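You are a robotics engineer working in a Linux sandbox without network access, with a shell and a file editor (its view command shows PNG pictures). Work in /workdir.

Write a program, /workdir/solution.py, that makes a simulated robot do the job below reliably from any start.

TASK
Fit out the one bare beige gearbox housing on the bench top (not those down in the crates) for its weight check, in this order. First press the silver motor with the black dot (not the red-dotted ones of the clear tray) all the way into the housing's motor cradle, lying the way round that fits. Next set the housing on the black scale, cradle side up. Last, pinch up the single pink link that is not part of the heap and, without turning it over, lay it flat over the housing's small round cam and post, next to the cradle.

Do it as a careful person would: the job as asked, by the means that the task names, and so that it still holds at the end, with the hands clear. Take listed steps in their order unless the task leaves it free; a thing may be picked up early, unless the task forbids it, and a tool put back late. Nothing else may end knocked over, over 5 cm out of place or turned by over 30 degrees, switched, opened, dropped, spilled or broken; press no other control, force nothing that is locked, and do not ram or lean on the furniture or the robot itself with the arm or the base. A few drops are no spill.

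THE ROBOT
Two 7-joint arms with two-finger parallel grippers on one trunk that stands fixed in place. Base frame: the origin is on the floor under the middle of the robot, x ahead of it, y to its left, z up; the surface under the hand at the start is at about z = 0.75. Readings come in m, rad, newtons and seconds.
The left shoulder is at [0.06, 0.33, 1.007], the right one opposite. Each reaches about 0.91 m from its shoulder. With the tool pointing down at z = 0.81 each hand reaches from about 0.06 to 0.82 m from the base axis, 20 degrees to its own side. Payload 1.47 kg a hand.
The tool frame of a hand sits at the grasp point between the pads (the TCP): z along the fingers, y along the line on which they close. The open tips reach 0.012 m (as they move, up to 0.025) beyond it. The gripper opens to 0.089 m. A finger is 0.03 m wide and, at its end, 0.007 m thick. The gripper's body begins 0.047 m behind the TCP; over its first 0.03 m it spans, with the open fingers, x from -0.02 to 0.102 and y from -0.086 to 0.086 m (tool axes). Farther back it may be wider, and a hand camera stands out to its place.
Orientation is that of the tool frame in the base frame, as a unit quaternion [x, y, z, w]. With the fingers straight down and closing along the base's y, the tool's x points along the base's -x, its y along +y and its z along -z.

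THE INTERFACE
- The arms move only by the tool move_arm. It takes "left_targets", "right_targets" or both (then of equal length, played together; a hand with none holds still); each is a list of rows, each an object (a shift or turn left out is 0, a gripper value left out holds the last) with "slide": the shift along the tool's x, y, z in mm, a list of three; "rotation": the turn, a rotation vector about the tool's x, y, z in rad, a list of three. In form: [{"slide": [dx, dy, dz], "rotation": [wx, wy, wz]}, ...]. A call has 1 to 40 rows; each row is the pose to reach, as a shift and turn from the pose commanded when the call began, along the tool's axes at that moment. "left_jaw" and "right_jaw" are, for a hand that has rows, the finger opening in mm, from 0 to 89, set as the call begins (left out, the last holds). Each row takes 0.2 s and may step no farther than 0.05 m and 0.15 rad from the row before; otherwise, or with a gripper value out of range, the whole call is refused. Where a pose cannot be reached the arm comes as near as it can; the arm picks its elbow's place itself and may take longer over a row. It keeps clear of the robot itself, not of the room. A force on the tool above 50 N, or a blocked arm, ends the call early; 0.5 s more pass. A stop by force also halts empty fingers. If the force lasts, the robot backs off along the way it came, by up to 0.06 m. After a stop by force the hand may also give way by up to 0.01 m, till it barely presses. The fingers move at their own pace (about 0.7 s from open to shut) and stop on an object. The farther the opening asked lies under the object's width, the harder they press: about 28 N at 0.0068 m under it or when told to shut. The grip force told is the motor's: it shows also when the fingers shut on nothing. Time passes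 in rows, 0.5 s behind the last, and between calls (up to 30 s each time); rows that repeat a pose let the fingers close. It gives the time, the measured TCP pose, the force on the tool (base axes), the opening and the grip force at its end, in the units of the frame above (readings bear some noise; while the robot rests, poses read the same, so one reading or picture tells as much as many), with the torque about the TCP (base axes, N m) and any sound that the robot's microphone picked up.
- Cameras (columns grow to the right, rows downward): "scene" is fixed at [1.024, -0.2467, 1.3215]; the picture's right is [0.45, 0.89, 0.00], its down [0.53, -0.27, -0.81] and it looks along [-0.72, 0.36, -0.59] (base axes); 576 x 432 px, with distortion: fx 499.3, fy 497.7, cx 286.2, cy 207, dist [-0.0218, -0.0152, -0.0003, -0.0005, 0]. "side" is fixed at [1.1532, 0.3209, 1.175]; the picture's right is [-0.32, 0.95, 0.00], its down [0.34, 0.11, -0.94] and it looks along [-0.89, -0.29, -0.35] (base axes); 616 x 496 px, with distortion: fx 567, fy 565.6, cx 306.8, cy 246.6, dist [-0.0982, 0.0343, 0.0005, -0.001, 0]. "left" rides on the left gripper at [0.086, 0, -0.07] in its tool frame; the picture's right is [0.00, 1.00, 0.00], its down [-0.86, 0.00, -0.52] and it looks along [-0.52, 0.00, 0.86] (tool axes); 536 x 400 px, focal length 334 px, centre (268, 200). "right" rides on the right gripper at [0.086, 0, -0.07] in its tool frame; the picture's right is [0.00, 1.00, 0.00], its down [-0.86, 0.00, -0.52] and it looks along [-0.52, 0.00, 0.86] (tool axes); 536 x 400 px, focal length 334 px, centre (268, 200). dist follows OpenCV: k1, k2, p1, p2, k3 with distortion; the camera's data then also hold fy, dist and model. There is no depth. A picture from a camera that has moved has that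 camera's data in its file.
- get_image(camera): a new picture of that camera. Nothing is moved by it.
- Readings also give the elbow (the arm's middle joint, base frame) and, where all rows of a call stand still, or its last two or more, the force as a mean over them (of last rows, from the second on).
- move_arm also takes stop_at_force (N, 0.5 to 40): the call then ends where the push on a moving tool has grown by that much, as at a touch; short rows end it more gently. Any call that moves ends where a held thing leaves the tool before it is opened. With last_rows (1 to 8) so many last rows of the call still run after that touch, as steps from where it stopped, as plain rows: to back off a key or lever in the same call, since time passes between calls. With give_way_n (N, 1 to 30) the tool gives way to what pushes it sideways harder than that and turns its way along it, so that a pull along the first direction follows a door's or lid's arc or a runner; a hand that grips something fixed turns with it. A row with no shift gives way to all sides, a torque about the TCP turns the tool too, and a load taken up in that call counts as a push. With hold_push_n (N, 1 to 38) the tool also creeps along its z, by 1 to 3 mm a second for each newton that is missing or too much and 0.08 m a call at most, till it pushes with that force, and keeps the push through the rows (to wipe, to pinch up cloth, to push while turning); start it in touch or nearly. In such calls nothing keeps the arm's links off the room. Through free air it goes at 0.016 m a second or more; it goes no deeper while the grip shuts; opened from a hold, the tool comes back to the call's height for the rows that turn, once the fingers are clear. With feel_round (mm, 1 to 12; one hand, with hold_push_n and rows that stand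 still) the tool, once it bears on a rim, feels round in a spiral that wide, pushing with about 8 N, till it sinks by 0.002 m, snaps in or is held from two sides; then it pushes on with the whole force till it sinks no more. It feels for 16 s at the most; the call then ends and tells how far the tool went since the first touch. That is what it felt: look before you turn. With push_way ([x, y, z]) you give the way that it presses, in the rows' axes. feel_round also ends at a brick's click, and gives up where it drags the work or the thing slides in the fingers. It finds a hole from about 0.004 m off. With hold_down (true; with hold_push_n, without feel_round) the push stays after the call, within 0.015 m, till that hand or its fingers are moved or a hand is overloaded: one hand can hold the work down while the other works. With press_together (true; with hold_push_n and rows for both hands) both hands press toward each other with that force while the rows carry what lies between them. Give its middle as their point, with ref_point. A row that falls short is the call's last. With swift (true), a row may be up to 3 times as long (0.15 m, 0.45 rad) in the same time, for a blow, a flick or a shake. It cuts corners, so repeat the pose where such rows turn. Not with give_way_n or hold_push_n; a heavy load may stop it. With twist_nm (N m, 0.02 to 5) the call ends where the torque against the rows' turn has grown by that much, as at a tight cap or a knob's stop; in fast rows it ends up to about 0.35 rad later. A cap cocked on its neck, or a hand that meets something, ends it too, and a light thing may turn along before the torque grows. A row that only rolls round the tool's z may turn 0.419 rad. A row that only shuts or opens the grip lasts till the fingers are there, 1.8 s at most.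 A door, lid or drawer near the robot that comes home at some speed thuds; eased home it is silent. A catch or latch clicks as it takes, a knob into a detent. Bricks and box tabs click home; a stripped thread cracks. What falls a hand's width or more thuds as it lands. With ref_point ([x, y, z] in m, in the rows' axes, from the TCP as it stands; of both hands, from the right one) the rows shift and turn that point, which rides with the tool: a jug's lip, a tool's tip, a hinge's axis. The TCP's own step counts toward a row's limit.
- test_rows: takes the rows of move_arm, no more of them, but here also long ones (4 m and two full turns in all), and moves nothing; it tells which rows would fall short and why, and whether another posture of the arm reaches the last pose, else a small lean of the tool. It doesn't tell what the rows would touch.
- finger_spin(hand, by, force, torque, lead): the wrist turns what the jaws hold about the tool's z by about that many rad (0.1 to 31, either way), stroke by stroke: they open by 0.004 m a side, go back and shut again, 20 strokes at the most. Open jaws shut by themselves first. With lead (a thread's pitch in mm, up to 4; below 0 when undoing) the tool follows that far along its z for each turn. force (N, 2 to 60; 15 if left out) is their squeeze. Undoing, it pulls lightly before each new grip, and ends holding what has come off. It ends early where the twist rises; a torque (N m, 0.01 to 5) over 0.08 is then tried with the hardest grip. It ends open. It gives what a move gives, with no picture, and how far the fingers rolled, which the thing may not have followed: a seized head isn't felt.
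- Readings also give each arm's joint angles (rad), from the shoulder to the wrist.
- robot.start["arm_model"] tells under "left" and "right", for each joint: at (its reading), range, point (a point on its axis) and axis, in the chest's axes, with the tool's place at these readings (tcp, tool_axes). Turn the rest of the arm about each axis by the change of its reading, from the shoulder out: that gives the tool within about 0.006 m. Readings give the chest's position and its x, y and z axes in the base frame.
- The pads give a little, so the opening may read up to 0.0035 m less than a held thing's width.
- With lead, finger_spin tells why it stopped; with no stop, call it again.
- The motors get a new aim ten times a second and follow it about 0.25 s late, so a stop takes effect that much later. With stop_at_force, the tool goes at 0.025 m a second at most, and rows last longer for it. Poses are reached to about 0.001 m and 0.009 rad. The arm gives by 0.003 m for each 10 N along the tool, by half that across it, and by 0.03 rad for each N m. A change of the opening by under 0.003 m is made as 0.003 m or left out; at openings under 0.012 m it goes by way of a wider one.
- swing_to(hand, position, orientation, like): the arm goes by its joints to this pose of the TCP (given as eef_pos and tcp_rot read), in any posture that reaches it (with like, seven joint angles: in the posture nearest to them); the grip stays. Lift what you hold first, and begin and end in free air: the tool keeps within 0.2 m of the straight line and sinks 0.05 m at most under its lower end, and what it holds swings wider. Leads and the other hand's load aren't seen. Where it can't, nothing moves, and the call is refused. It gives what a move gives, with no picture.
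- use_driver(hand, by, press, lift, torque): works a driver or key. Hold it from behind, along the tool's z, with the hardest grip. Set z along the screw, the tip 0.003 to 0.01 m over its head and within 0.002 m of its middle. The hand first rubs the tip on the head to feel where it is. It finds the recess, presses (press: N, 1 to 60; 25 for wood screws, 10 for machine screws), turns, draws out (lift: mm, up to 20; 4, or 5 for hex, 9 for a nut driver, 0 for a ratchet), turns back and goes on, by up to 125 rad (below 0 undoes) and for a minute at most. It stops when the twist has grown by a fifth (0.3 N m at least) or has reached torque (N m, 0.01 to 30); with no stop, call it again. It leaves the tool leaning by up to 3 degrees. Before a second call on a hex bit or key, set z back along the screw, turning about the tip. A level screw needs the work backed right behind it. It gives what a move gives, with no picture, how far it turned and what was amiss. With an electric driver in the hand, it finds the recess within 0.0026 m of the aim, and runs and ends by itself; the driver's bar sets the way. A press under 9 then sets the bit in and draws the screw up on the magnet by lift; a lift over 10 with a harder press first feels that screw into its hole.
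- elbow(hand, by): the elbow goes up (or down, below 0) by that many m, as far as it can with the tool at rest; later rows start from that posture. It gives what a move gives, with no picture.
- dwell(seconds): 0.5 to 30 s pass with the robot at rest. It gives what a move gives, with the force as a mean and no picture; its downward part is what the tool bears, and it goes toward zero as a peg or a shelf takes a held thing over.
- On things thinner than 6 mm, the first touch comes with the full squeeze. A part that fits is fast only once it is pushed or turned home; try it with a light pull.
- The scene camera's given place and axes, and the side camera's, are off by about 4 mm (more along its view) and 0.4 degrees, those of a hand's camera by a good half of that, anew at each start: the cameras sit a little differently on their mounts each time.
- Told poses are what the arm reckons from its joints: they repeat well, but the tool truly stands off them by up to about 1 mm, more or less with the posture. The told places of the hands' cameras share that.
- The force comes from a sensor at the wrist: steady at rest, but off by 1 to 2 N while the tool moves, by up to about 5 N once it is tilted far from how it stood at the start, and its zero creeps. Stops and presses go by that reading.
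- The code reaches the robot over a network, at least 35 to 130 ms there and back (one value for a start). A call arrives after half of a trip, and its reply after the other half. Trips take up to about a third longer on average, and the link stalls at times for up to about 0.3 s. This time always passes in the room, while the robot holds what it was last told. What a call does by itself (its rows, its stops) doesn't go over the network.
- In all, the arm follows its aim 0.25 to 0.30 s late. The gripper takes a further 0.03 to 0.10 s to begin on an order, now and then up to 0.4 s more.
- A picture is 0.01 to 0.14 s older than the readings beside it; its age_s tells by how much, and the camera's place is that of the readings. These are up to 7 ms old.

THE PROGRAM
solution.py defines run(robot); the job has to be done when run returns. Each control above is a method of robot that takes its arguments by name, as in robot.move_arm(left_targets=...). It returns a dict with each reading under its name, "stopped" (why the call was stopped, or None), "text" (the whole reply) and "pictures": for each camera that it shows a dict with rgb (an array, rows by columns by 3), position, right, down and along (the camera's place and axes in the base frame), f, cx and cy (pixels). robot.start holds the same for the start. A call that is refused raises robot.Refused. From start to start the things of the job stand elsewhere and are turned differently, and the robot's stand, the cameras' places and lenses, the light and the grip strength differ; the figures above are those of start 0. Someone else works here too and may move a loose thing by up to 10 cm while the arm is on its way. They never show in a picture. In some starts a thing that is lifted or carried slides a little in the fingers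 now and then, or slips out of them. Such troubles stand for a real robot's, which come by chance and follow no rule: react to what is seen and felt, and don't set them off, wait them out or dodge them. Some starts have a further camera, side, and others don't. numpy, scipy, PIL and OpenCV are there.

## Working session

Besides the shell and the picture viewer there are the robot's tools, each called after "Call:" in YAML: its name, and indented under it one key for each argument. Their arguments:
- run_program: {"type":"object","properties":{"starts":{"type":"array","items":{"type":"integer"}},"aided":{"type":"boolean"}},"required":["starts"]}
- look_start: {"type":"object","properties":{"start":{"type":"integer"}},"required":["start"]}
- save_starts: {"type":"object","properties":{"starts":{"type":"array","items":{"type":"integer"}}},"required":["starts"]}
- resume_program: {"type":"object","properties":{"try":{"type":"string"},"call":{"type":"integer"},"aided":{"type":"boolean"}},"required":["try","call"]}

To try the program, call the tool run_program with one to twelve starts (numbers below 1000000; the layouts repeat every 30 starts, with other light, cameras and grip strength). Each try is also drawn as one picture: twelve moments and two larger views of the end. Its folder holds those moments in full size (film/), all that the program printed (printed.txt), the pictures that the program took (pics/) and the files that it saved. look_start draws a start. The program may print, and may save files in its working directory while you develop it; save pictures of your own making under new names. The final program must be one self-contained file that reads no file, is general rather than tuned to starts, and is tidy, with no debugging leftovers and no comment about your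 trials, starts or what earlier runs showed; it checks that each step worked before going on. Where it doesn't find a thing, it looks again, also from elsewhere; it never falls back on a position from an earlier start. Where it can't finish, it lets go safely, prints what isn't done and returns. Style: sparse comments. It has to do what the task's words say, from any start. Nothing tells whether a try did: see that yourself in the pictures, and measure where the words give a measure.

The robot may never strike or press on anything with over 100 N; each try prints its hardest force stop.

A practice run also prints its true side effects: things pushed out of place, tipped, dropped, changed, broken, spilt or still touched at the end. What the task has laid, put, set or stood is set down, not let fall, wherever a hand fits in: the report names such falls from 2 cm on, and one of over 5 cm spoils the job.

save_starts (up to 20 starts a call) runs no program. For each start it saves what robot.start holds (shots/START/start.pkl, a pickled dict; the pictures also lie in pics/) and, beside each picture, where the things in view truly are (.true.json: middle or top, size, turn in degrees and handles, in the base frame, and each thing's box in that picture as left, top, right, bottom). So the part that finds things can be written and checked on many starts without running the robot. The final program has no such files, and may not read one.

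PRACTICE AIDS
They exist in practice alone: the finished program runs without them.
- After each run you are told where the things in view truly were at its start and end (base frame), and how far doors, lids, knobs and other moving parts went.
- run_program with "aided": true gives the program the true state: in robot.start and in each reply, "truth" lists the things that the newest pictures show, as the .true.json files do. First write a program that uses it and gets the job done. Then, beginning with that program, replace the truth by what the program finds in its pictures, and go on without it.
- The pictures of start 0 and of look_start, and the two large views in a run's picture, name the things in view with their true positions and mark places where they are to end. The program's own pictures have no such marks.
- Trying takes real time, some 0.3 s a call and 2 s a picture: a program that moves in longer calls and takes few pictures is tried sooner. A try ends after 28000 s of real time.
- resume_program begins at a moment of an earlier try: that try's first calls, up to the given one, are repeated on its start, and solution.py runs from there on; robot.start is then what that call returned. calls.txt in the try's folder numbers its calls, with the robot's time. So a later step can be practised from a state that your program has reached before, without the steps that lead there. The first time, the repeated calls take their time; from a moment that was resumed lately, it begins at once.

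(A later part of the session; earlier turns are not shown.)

View /workdir/dev/sc0.png

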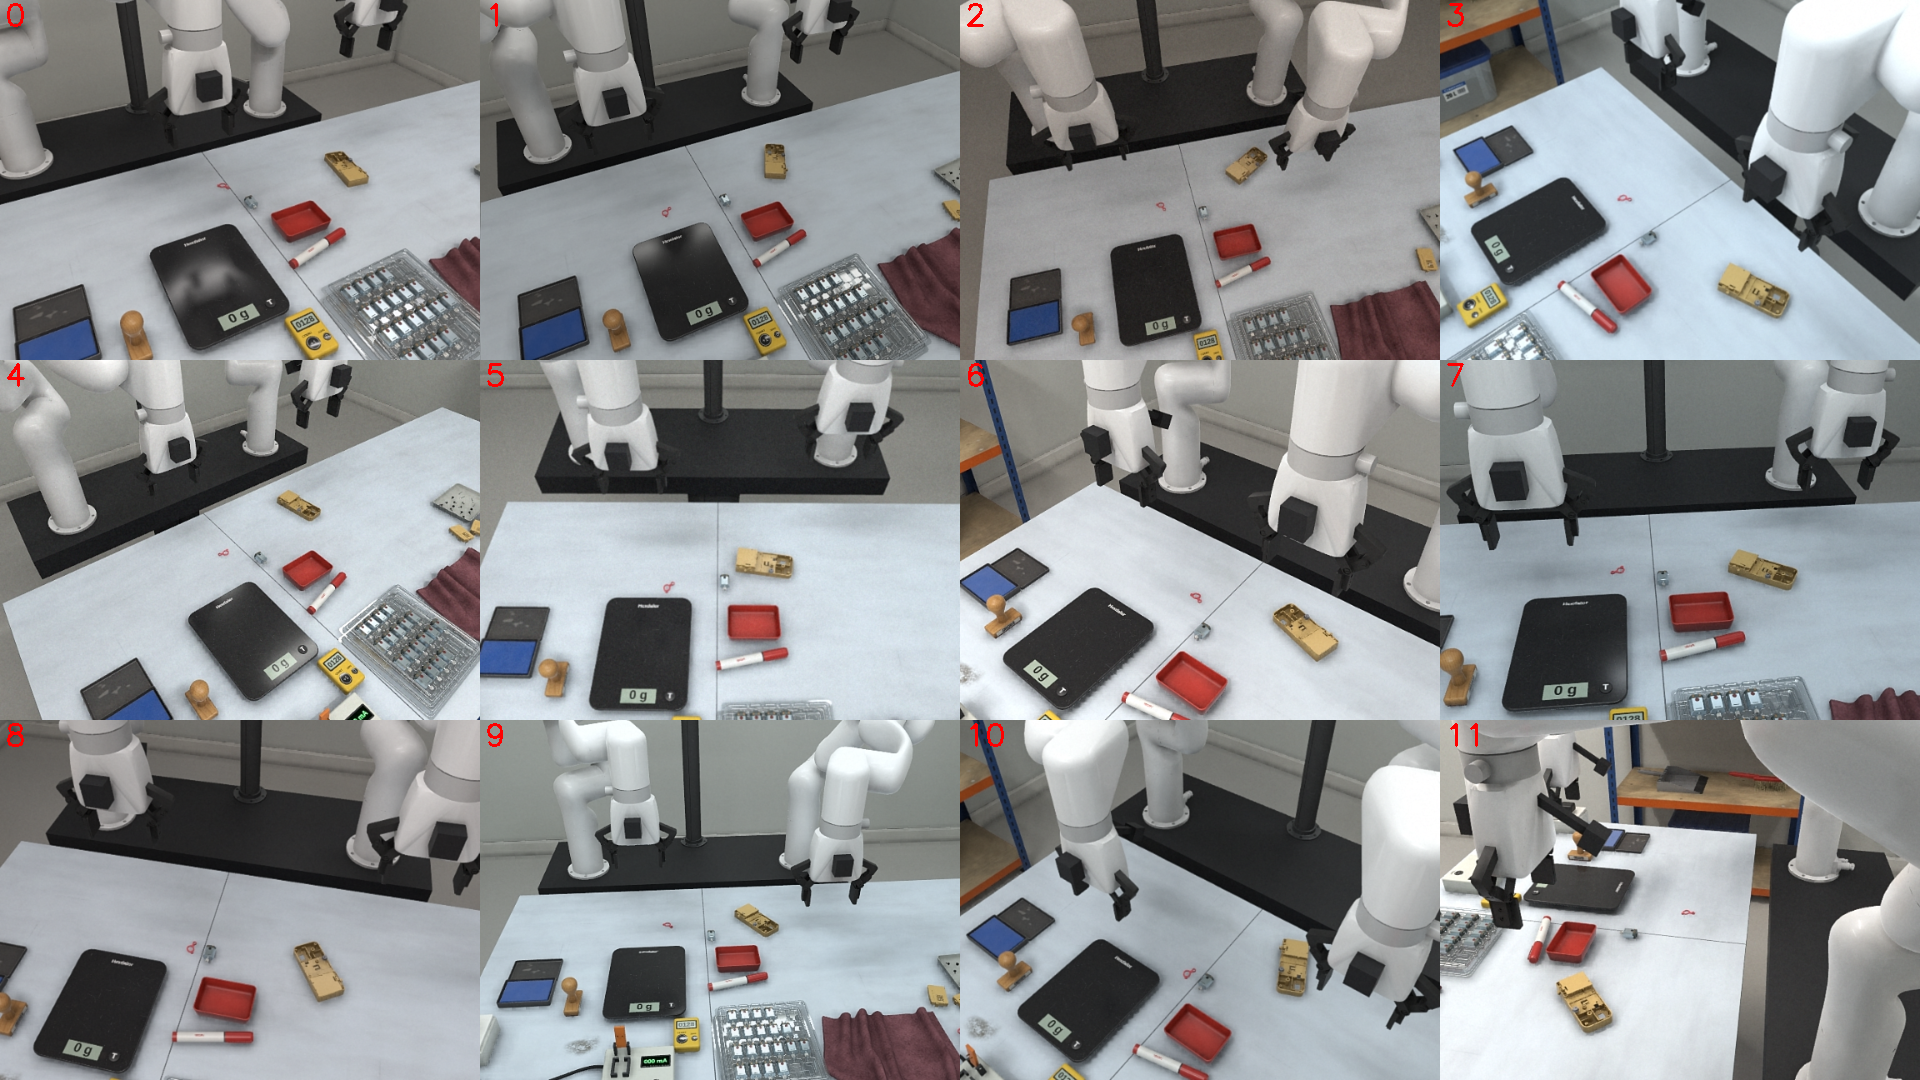

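View /workdir/dev/sc1.png

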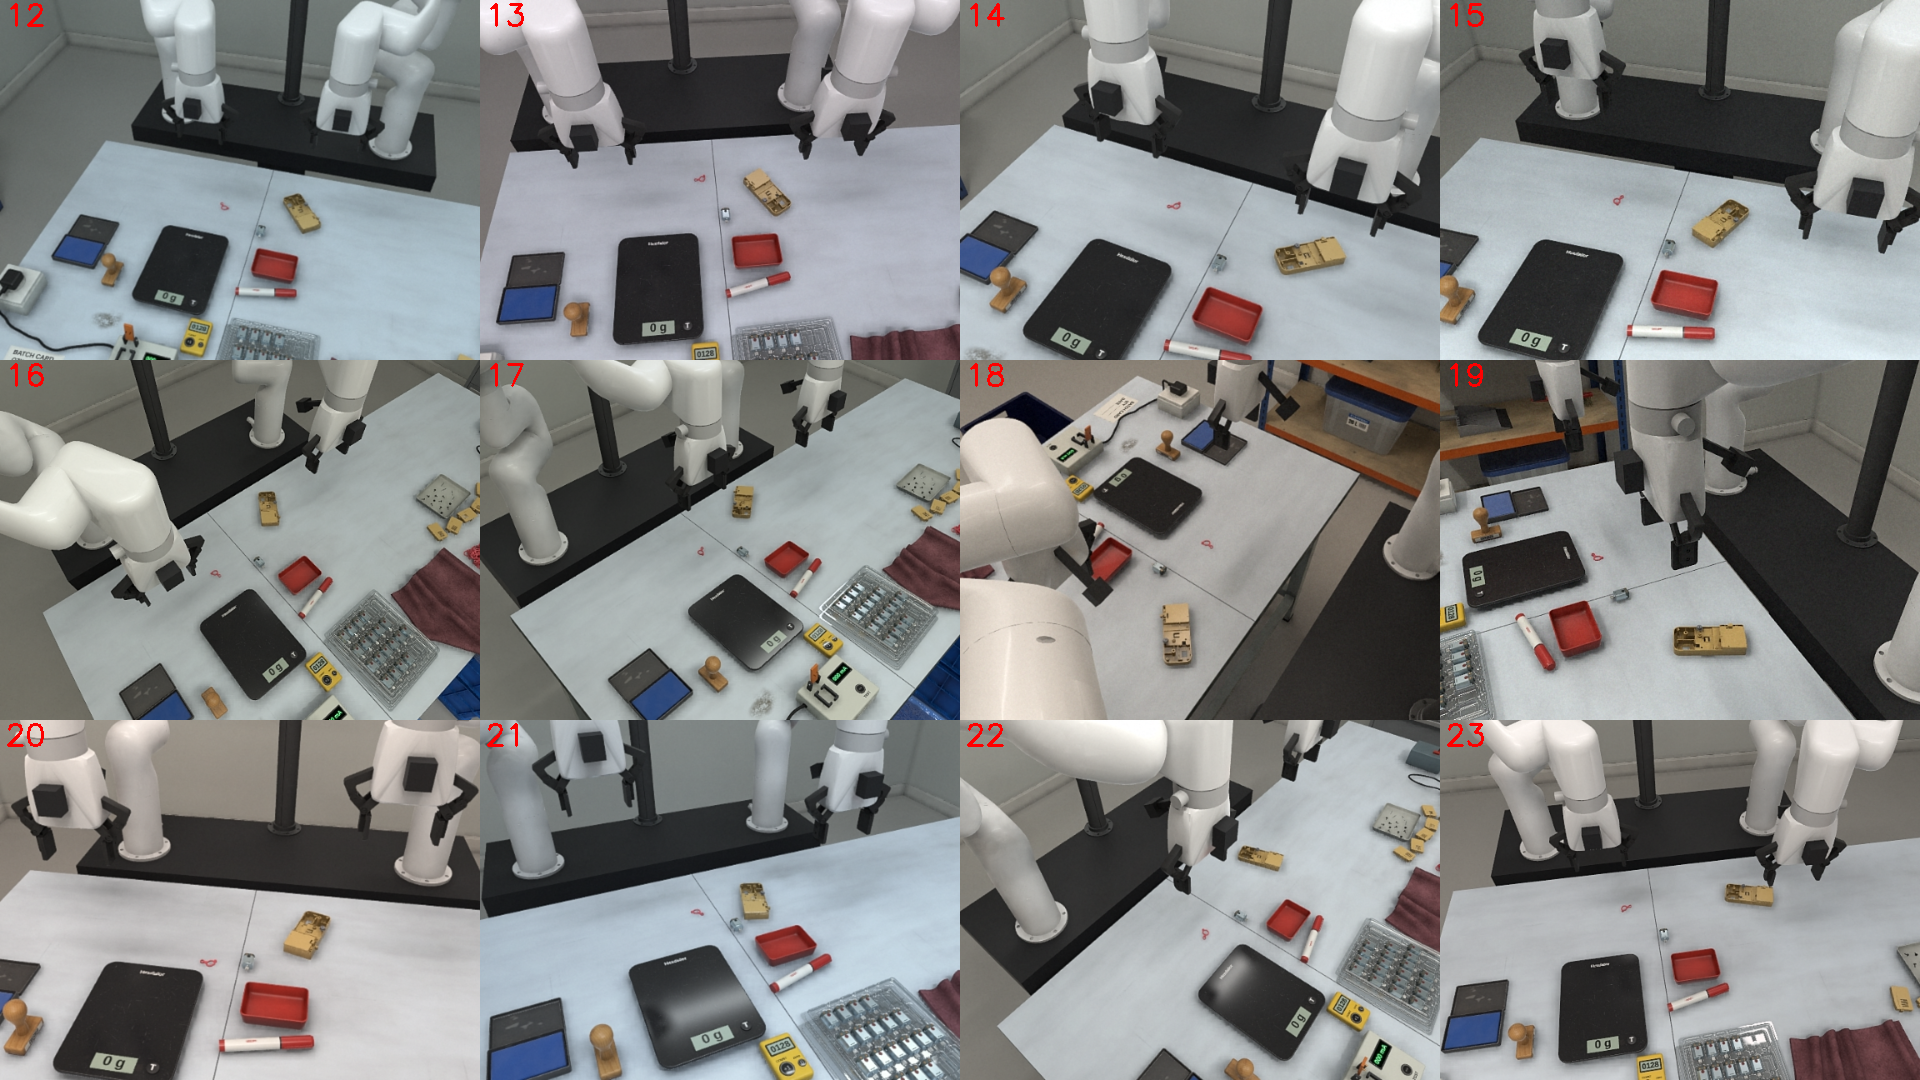

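```bash
cd /workdir; cat > dev/base.py <<'E'
import numpy as np, cv2, pickle
from scipy.spatial.transform import Rotation as Rot

def down(yaw, tilt=0.0):
    """tool pointing down, tool x (camera side) heading = yaw+pi; tilt about tool y"""
    R0=np.diag([-1.,1.,-1.])
    return Rot.from_euler('z',yaw).as_matrix()@R0@Rot.from_euler('y',tilt).as_matrix()

class Arm:
    def __init__(s, robot, name):
        s.r=robot; s.n=name; s.last=robot.start
        s.sync()
    def meas(s):
        return np.array(s.last[s.n+'_eef_pos'],float), Rot.from_quat(s.last[s.n+'_tcp_rot']).as_matrix()
    def sync(s):
        s.p,s.R=s.meas()
    def rows(s,p,R,step=0.04,ang=0.13,hold=0):
        d=s.R.T@(np.asarray(p)-s.p); w=Rot.from_matrix(s.R.T@R).as_rotvec()
        n=max(1,int(np.ceil(max(np.linalg.norm(d)/step,np.linalg.norm(w)/ang))))
        rows=[dict(slide=(d*1000*(i+1)/n).tolist(),rotation=(w*(i+1)/n).tolist()) for i in range(n)]
        return rows+[rows[-1]]*hold
    def go(s,p,R=None,jaw=None,step=0.04,ang=0.13,hold=0,**kw):
        if R is None: R=s.R
        a={s.n+'_targets':s.rows(p,R,step,ang,hold)}
        if jaw is not None: a[s.n+'_jaw']=jaw
        s.last=s.r.move_arm(**a,**kw)
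        s.p,s.R=np.array(p,float),R
        mp,mR=s.meas()
        err=np.linalg.norm(mp-s.p); ea=np.linalg.norm(Rot.from_matrix(mR.T@R).as_rotvec())
        print(s.n,'go',np.round(p,4),'meas',mp,'err %.4f %.4f'%(err,ea),'stop',s.last['stopped'],'F',s.last[s.n+'_wrist_force'],'open',s.last[s.n+'_opening'],'pics',list(s.last.get('pictures',{})))
        if s.last['stopped'] or err>0.004 or ea>0.03:
            print(s.last['text'])
            s.sync()
        return s.last
    def shot(s,name):
        o=s.r.get_image(camera=s.n)
        pic=o['pictures'][s.n]
        pickle.dump(dict(pic=pic,pose=s.meas(),truth=o.get('truth')),open(name+'.pkl','wb'))
        cv2.imwrite(name+'.png',pic['rgb'][...,::-1])
        return o
def truth(o,name):
    t=o['truth']
    if isinstance(t,dict): t=t['things']
    for e in t:
        if e['name']==name: return e
CAM=np.array([0.086,0,-0.07]); ALONG=np.array([-0.5175,0,0.8557])
def view(target,yaw,tilt,dist):
    R=down(yaw,tilt)
    return np.array(target)-R@(CAM+ALONG*dist),R
E
cat dev/base.py > solution.py; cat >> solution.py <<'E'

def run(robot):
    print(robot.start['truth'])
    H=truth(robot.start,'bare housing'); M=truth(robot.start,'black-dotted motor'); K=truth(robot.start,'crank link')
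    L=Arm(robot,'left'); Rr=Arm(robot,'right')
    h=np.array(H['centre']); hy=np.radians(H['yaw'])
    ay=np.array([-np.sin(hy),np.cos(hy),0])
    c=h+0.03*ay
    i=0
    for tgt,yaw,tilt,d in [(h,0,0.54,0.17),(c,0,0.54,0.145),(c,0,0,0.14),(c,1.57,0,0.14),(c,1.57,0.54,0.145),(c,0,0,0.14),(c,-1.57,0,0.14),(c,-1.57,-0.3,0.15),(c,-2.8,0,0.14)]:
        L.go(*view(tgt,yaw,tilt,d)); o=L.shot('h%d'%i); i+=1
    print(o['text'])
    L.go(L.p+[0,0,0.15])
    m=np.array(M['centre']);k=np.array(K['centre'])
    i=0
    for yaw,tilt,d in [(0,0.54,0.15),(0,0,0.135),(1.57,0,0.135),(1.57,-0.3,0.15),(2.8,0,0.135),(1.57,0,0.135)]:
        Rr.go(*view(m,yaw,tilt,d)); Rr.shot('m%d'%i); i+=1
    i=0
    for yaw,tilt,d in [(0,0.54,0.15),(0,0,0.125),(1.57,0,0.125)]:
        Rr.go(*view(k,yaw,tilt,d)); Rr.shot('k%d'%i); i+=1
    Rr.go(Rr.p+[0,0,0.05],jaw=0,hold=5); Rr.shot('closed')
    Rr.go(Rr.p,jaw=20,hold=5); Rr.shot('j20')
E
```

```text
(no output)
```

Call:
run_program:
  starts: [0]
  aided: true

```text
start 0: the program ran to its end; ended at 43 s after 41 calls; force stops 0; side effects: none; picture: runs/003_start0/film.png
truly, at the start (base frame, m): bare housing middle [0.428, 0.337, 0.761], turned 81.0 degrees; parts scale pan top [0.577, -0.07, 0.768], turned 90.0 degrees; crank link middle [0.36, 0.056, 0.752], turned -154.0 degrees; cam and post top [0.415, 0.354, 0.765], turned 81.0 degrees; black-dotted motor middle [0.443, 0.08, 0.757], turned 90.0 degrees; parts scale middle [0.595, -0.07, 0.759], turned 90.0 degrees; reject dish middle [0.54, 0.135, 0.762], turned 90.0 degrees; parts scale tare button middle [0.681, -0.015, 0.769], slid to -0.0 (shut 0.0, open 0.002); marker pen middle [0.61, 0.13, 0.759], turned 102.0 degrees; rubber stamp middle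 [0.65, -0.22, 0.789], turned -180.0 degrees; toy motor middle [0.727, 0.106, 0.772], turned 91.0 degrees; piece counter middle [0.75, 0.015, 0.759], turned 90.0 degrees; toy motor middle [0.726, 0.131, 0.772], turned 92.0 degrees; count key middle [0.768, 0.006, 0.768], slid to -0.0 (shut 0.0, open 0.002); zero key middle [0.768, 0.03, 0.768], slid to -0.0 (shut 0.0, open 0.002); toy motor middle [0.725, 0.156, 0.772], turned 91.0 degrees
truly, at the end (base frame, m): bare housing middle [0.428, 0.337, 0.761], turned 81.0 degrees; parts scale pan top [0.577, -0.07, 0.768], turned 90.0 degrees; crank link middle [0.36, 0.056, 0.752], turned -154.0 degrees; cam and post top [0.415, 0.354, 0.765], turned 81.0 degrees; black-dotted motor middle [0.443, 0.08, 0.757], turned 90.0 degrees; reject dish middle [0.54, 0.135, 0.762], turned 90.0 degrees; marker pen middle [0.61, 0.13, 0.759], turned 102.0 degrees; parts scale middle [0.595, -0.07, 0.759], turned 90.0 degrees; parts scale tare button middle [0.681, -0.015, 0.769], slid to -0.0 (shut 0.0, open 0.002); toy motor middle [0.727, 0.106, 0.772], turned 91.0 degrees; toy motor middle [0.726, 0.131, 0.772], turned 92.0 degrees; toy motor middle [0.725, 0.156, 0.772], turned 91.0 degrees; toy motor middle [0.725, 0.181, 0.772], turned 92.0 degrees; piece counter middle [0.75, 0.015, 0.759], turned 90.0 degrees; toy motor middle [0.77, 0.107, 0.772], turned 91.0 degrees; toy motor middle [0.769, 0.132, 0.772], turned 92.0 degrees
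truly, parts that move: parts scale tare button slides from 0 (shut) to 2 (open) mm: -0 at the start, -0 to -0 on the way, -0 at the end; count key slides from 0 (shut) to 2 (open) mm: -0 at the start, -0 to -0 on the way, -0 at the end; zero key slides from 0 (shut) to 2 (open) mm: -0 at the start, -0 to -0 on the way, -0 at the end
e: [-0.01, 0.0, -0.01]
left_opening: 0.0888
left_grip_force: 0.1
left_joint angles: [-1.609, -1.442, 0.977, 2.405, 1.028, 1.855, -0.648]
left_elbow: [0.1151, 0.0451, 1.0739]
right_eef_pos: [0.4439, 0.0918, 0.8035]
right_tcp_rot: [-0.672, 0.741, 0.009, 0.013]
right_wrist_force: [-0.3, 0.1, -0.3]
right_torque: [-0.01, -0.06, -0.01]
right_opening: 0.0888
right_grip_force: 0.1
right_joint angles: [-0.178, 1.587, 1.686, 1.731, -1.574, 1.656, -3.061]
right_elbow: [0.358, -0.3299, 1.008]
right hand out of reach, approached as far as the arm can: row 1 (row 1: joint 7 at its end (1 is at the shoulder); short by 0.002 m and 0.122 rad)
right joints allow a turn about the tool's z of: [6.109, 0.0]
chest position: [0.0001, 0.0001, 1.0071]
chest axes: [[1.0, 0.0, 0.0], [0.0, 1.0, 0.0], [0.0, 0.0, 1.0]]
right go [0.443  0.0961 0.8025] meas [0.4439 0.0918 0.8036] err 0.0046 0.1018 stop None F [-0.1, 0.2, 0.0] open 0.0888 pics []
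t: 30.3
left_eef_pos: [0.3856, 0.3379, 0.9605]
left_tcp_rot: [0.985, 0.171, -0.001, 0.001]
left_wrist_force: [0.1, 0.1, -0.1]
left_torque: [-0.01, 0.01, 0.0]
left_opening: 0.0888
left_grip_force: 0.0
left_joint angles: [-1.609, -1.442, 0.977, 2.405, 1.028, 1.855, -0.648]
left_elbow: [0.1151, 0.0451, 1.0739]
right_eef_pos: [0.4439, 0.0918, 0.8036]
right_tcp_rot: [-0.672, 0.741, 0.009, 0.013]
right_wrist_force: [-0.1, 0.2, 0.0]
right_torque: [-0.03, -0.03, -0.01]
right_opening: 0.0888
right_grip_force: 0.0
right_joint angles: [-0.178, 1.587, 1.686, 1.731, -1.574, 1.656, -3.061]
right_elbow: [0.358, -0.3299, 1.008]
right hand out of reach, approached as far as the arm can: row 1 (row 1: joint 7 at its end (1 is at the shoulder); short by 0.004 m and 0.105 rad)
right joints allow a turn about the tool's z of: [6.109, 0.0]
chest position: [0.0001, 0.0001, 1.0071]
chest axes: [[1.0, 0.0, 0.0], [0.0, 1.0, 0.0], [0.0, 0.0, 1.0]]
right go [0.3972 0.056  0.7977] meas [0.3972 0.0565 0.7978] err 0.0005 0.0070 stop None F [0.2, -0.6, 0.2] open 0.0888 pics []
right go [0.3813 0.056  0.789 ] meas [0.3814 0.0561 0.7892] err 0.0003 0.0082 stop None F [-0.3, -0.1, -0.3] open 0.0888 pics []
right go [0.36   0.0773 0.789 ] meas [0.3593 0.078  0.7891] err 0.0010 0.0045 stop None F [-0.1, -0.3, -0.3] open 0.0888 pics []
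right go [0.36   0.0773 0.839 ] meas [0.36   0.0779 0.8391] err 0.0006 0.0029 stop None F [-0.4, -0.3, 0.0] open 0.0 pics []
right go [0.36   0.0773 0.839 ] meas [0.36   0.0779 0.8391] err 0.0006 0.0029 stop None F [-0.3, -0.1, -0.3] open 0.02 pics []
```

```bash
cd /workdir; ls runs/003_start0 runs/003_start0/pics; cat runs/003_start0/calls.txt | head -20; grep -E "^(left|right) go|out of reach|allow" runs/003_start0/printed.txt; cd runs/003_start0; python3 -c "
import cv2,numpy as np
ims=[cv2.imread('h%d.png'%i) for i in range(9)]
cv2.imwrite('/workdir/dev/a.png',np.vstack([np.hstack(ims[i*3:i*3+3]) for i in range(3)]))
ims=[cv2.imread(n+'.png') for n in 'm0 m1 m2 m3 m4 k0 k1 closed j20'.split()]
cv2.imwrite('/workdir/dev/b.png',np.vstack([np.hstack(ims[i*3:i*3+3]) for i in range(3)]))
"
```

```text
runs/003_start0:
calls.txt
closed.pkl
closed.png
film
film.png
h0.pkl
h0.png
h1.pkl
h1.png
h2.pkl
h2.png
h3.pkl
h3.png
h4.pkl
h4.png
h5.pkl
h5.png
h6.pkl
h6.png
h7.pkl
h7.png
h8.pkl
h8.png
j20.pkl
j20.png
k0.pkl
k0.png
k1.pkl
k1.png
k2.pkl
k2.png
m0.pkl
m0.png
m1.pkl
m1.png
m2.pkl
m2.png
m3.pkl
m3.png
m4.pkl
m4.png
m5.pkl
m5.png
pics
printed.txt
solution.py

runs/003_start0/pics:
000_left.json
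000_left.png
000_right.json
000_right.png
000_scene.json
000_scene.png
000_side.json
000_side.png
002_left.json
002_left.png
004_left.json
004_left.png
006_left.json
006_left.png
009_left.json
009_left.png
011_left.json
011_left.png
013_left.json
013_left.png
016_left.json
016_left.png
018_left.json
018_left.png
020_left.json
020_left.png
024_right.json
024_right.png
026_right.json
026_right.png
029_right.json
029_right.png
031_right.json
031_right.png
033_right.json
033_right.png
035_right.json
035_right.png
038_right.json
038_right.png
040_right.json
040_right.png
042_right.json
042_right.png
045_right.json
045_right.png
047_right.json
047_right.png
1 1.8 s move_arm
2 1.9 s get_image
3 2.7 s move_arm
4 2.7 s get_image
5 4.5 s move_arm
6 4.6 s get_image
7 7.0 s move_arm
8 7.0 s get_image
9 7.9 s move_arm
10 7.9 s get_image
11 10.1 s move_arm
12 10.2 s get_image
13 13.4 s move_arm
14 13.4 s get_image
15 14.6 s move_arm
16 14.7 s get_image
17 17.3 s move_arm
18 17.4 s get_image
19 18.8 s move_arm
20 21.2 s move_arm
left go [0.4651 0.337  0.8267] meas [0.4655 0.337  0.8268] err 0.0004 0.0070 stop None F [0.1, 0.2, 0.5] open 0.0888 pics []
left go [0.4356 0.3417 0.8017] meas [0.435  0.3425 0.8021] err 0.0011 0.0049 stop None F [-0.2, 0.8, 0.6] open 0.0888 pics []
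left go [0.4119 0.3417 0.8108] meas [0.4119 0.3422 0.8111] err 0.0006 0.0020 stop None F [0.1, 0.2, -0.1] open 0.0888 pics []
left go [0.3984 0.3552 0.8108] meas [0.4036 0.35   0.8102] err 0.0074 0.6230 stop None F [-0.1, -0.3, -0.2] open 0.0888 pics []
left hand out of reach, approached as far as the arm can: row 9 (row 9: joint 7 at its end (1 is at the shoulder); short by 0.002 m and 0.14 rad)
left joints allow a turn about the tool's z of: [6.109, 0.0]
left go [0.3984 0.3789 0.8017] meas [0.4024 0.3542 0.811 ] err 0.0267 0.7679 stop None F [-0.1, 0.0, 0.2] open 0.0888 pics []
left hand out of reach, approached as far as the arm can: row 1 (row 1: joint 2, 7 at its end (1 is at the shoulder); short by 0.001 m and 0.07 rad)
left joints allow a turn about the tool's z of: [6.109, 0.0]
left go [0.4119 0.3417 0.8108] meas [0.4125 0.3412 0.8106] err 0.0008 0.0049 stop None F [-0.3, 0.1, -0.1] open 0.0888 pics []
left go [0.3984 0.3281 0.8108] meas [0.3985 0.3276 0.8107] err 0.0006 0.0035 stop None F [0.2, -0.1, -0.2] open 0.0888 pics []
left go [0.3984 0.3509 0.8192] meas [0.3987 0.3506 0.8189] err 0.0006 0.0096 stop None F [-0.1, 0.0, -0.1] open 0.0888 pics []
left go [0.3856 0.3372 0.8108] meas [0.3855 0.3364 0.8105] err 0.0008 0.0029 stop None F [0.0, 0.4, -0.1] open 0.0888 pics []
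left go [0.3856 0.3372 0.9608] meas [0.3859 0.3384 0.9606] err 0.0013 0.0036 stop None F [0.1, -0.2, -0.3] open 0.0888 pics []
right go [0.4802 0.08   0.8027] meas [0.481  0.0797 0.8036] err 0.0012 0.0032 stop None F [0.1, -0.5, 0.5] open 0.0888 pics []
right go [0.4591 0.08   0.8025] meas [0.4602 0.079  0.8041] err 0.0022 0.0028 stop None F [0.2, 0.0, -0.2] open 0.0888 pics []
right go [0.443  0.0961 0.8025] meas [0.4441 0.0951 0.8022] err 0.0015 0.1068 stop None F [-0.5, -0.1, -0.1] open 0.0888 pics []
right hand out of reach, approached as far as the arm can: row 13 (row 13: joint 7 at its end (1 is at the shoulder); short by 0.002 m and 0.105 rad)
right joints allow a turn about the tool's z of: [6.109, 0.0]
right go [0.443  0.0708 0.8152] meas [0.4433 0.093  0.8037] err 0.0251 0.2902 stop None F [-0.1, -0.2, -0.1] open 0.0888 pics []
right hand out of reach, approached as far as the arm can: row 1 (row 1: joint 7 at its end (1 is at the shoulder); short by 0.006 m and 0.07 rad)
right joints allow a turn about the tool's z of: [6.109, 0.0]
right go [0.4278 0.0854 0.8025] meas [0.4439 0.0918 0.8035] err 0.0174 1.3271 stop None F [-0.3, 0.1, -0.3] open 0.0888 pics []
right hand out of reach, approached as far as the arm can: row 1 (row 1: joint 7 at its end (1 is at the shoulder); short by 0.002 m and 0.122 rad)
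right joints allow a turn about the tool's z of: [6.109, 0.0]
right go [0.443  0.0961 0.8025] meas [0.4439 0.0918 0.8036] err 0.0046 0.1018 stop None F [-0.1, 0.2, 0.0] open 0.0888 pics []
right hand out of reach, approached as far as the arm can: row 1 (row 1: joint 7 at its end (1 is at the shoulder); short by 0.004 m and 0.105 rad)
right joints allow a turn about the tool's z of: [6.109, 0.0]
right go [0.3972 0.056  0.7977] meas [0.3972 0.0565 0.7978] err 0.0005 0.0070 stop None F [0.2, -0.6, 0.2] open 0.0888 pics []
right go [0.3813 0.056  0.789 ] meas [0.3814 0.0561 0.7892] err 0.0003 0.0082 stop None F [-0.3, -0.1, -0.3] open 0.0888 pics []
right go [0.36   0.0773 0.789 ] meas [0.3593 0.078  0.7891] err 0.0010 0.0045 stop None F [-0.1, -0.3, -0.3] open 0.0888 pics []
right go [0.36   0.0773 0.839 ] meas [0.36   0.0779 0.8391] err 0.0006 0.0029 stop None F [-0.4, -0.3, 0.0] open 0.0 pics []
right go [0.36   0.0773 0.839 ] meas [0.36   0.0779 0.8391] err 0.0006 0.0029 stop None F [-0.3, -0.1, -0.3] open 0.02 pics []
```

View /workdir/dev/a.png

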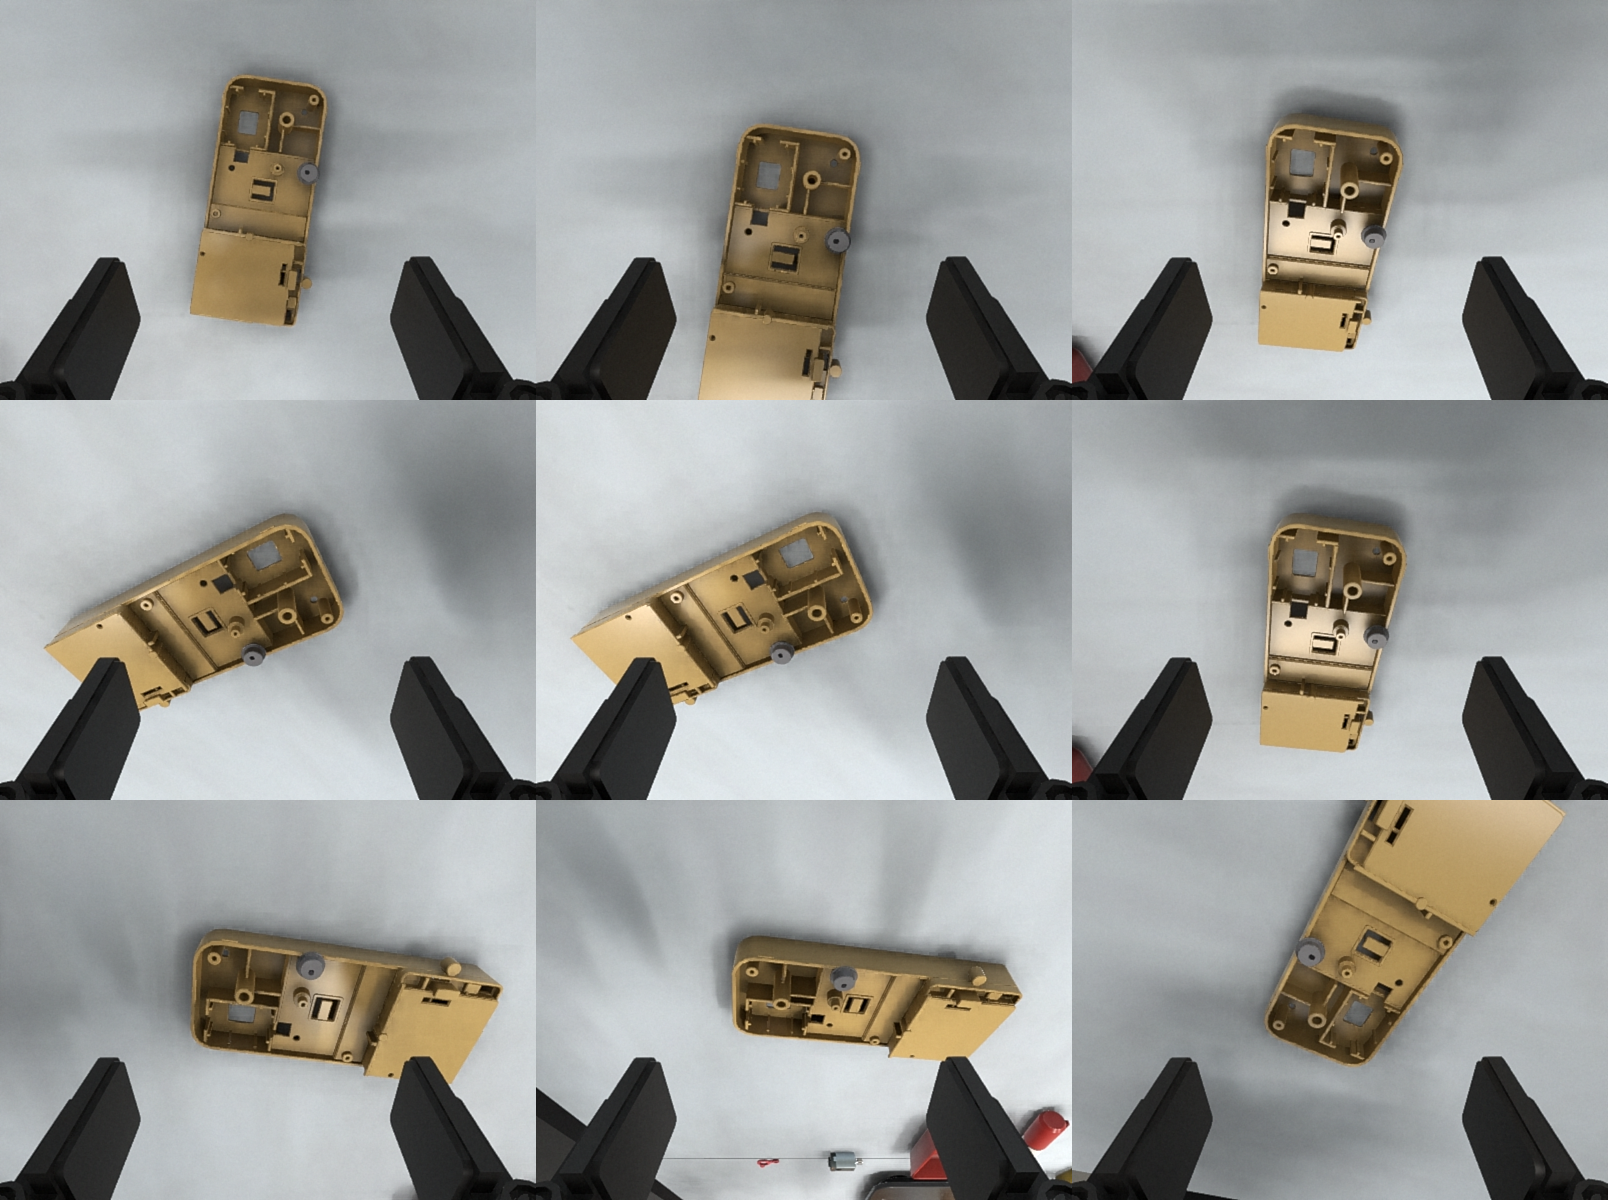

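View /workdir/dev/b.png

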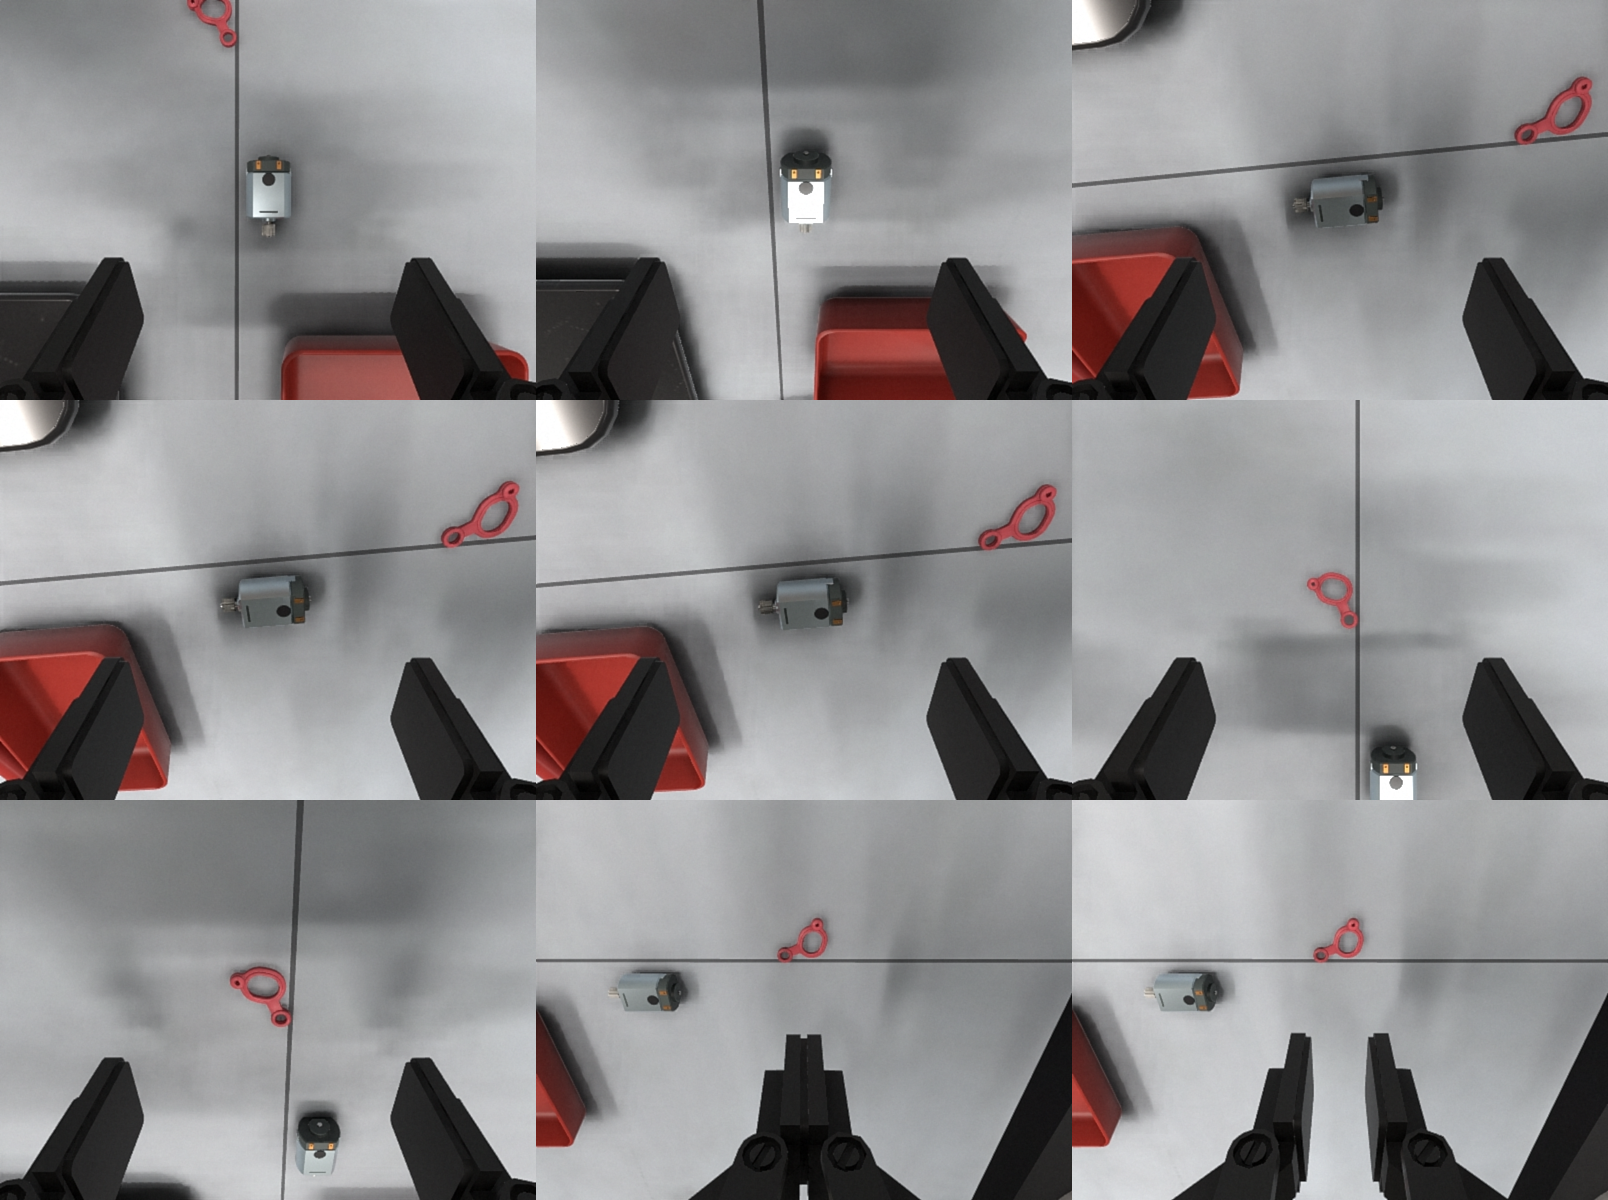

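```bash
cd /workdir/runs/003_start0; python3 -c "
import cv2,numpy as np
def z(n,x,y,w=150,h=160,k=5): return cv2.resize(cv2.imread(n+'.png')[y:y+h,x:x+w],None,fx=k,fy=k,interpolation=cv2.INTER_CUBIC)
a=np.hstack([z('h1',180,115,160,170),z('h2',180,105,160,170)])
b=np.hstack([z('h6',185,120,160,170),z('h8',185,110,160,170)])
cv2.imwrite('/workdir/dev/a.png',np.vstack([a,b]))
a=np.hstack([z('m0',220,145,100,100,6),z('m2',215,150,100,100,6),z('m1',220,140,100,100,6)])
b=np.hstack([z('k0',215,150,100,100,6),z('k1',215,145,100,100,6),z('k2',215,145,100,100,6)])
cv2.imwrite('/workdir/dev/b.png',np.vstack([a,b]))
"
```

```text
(no output)
```

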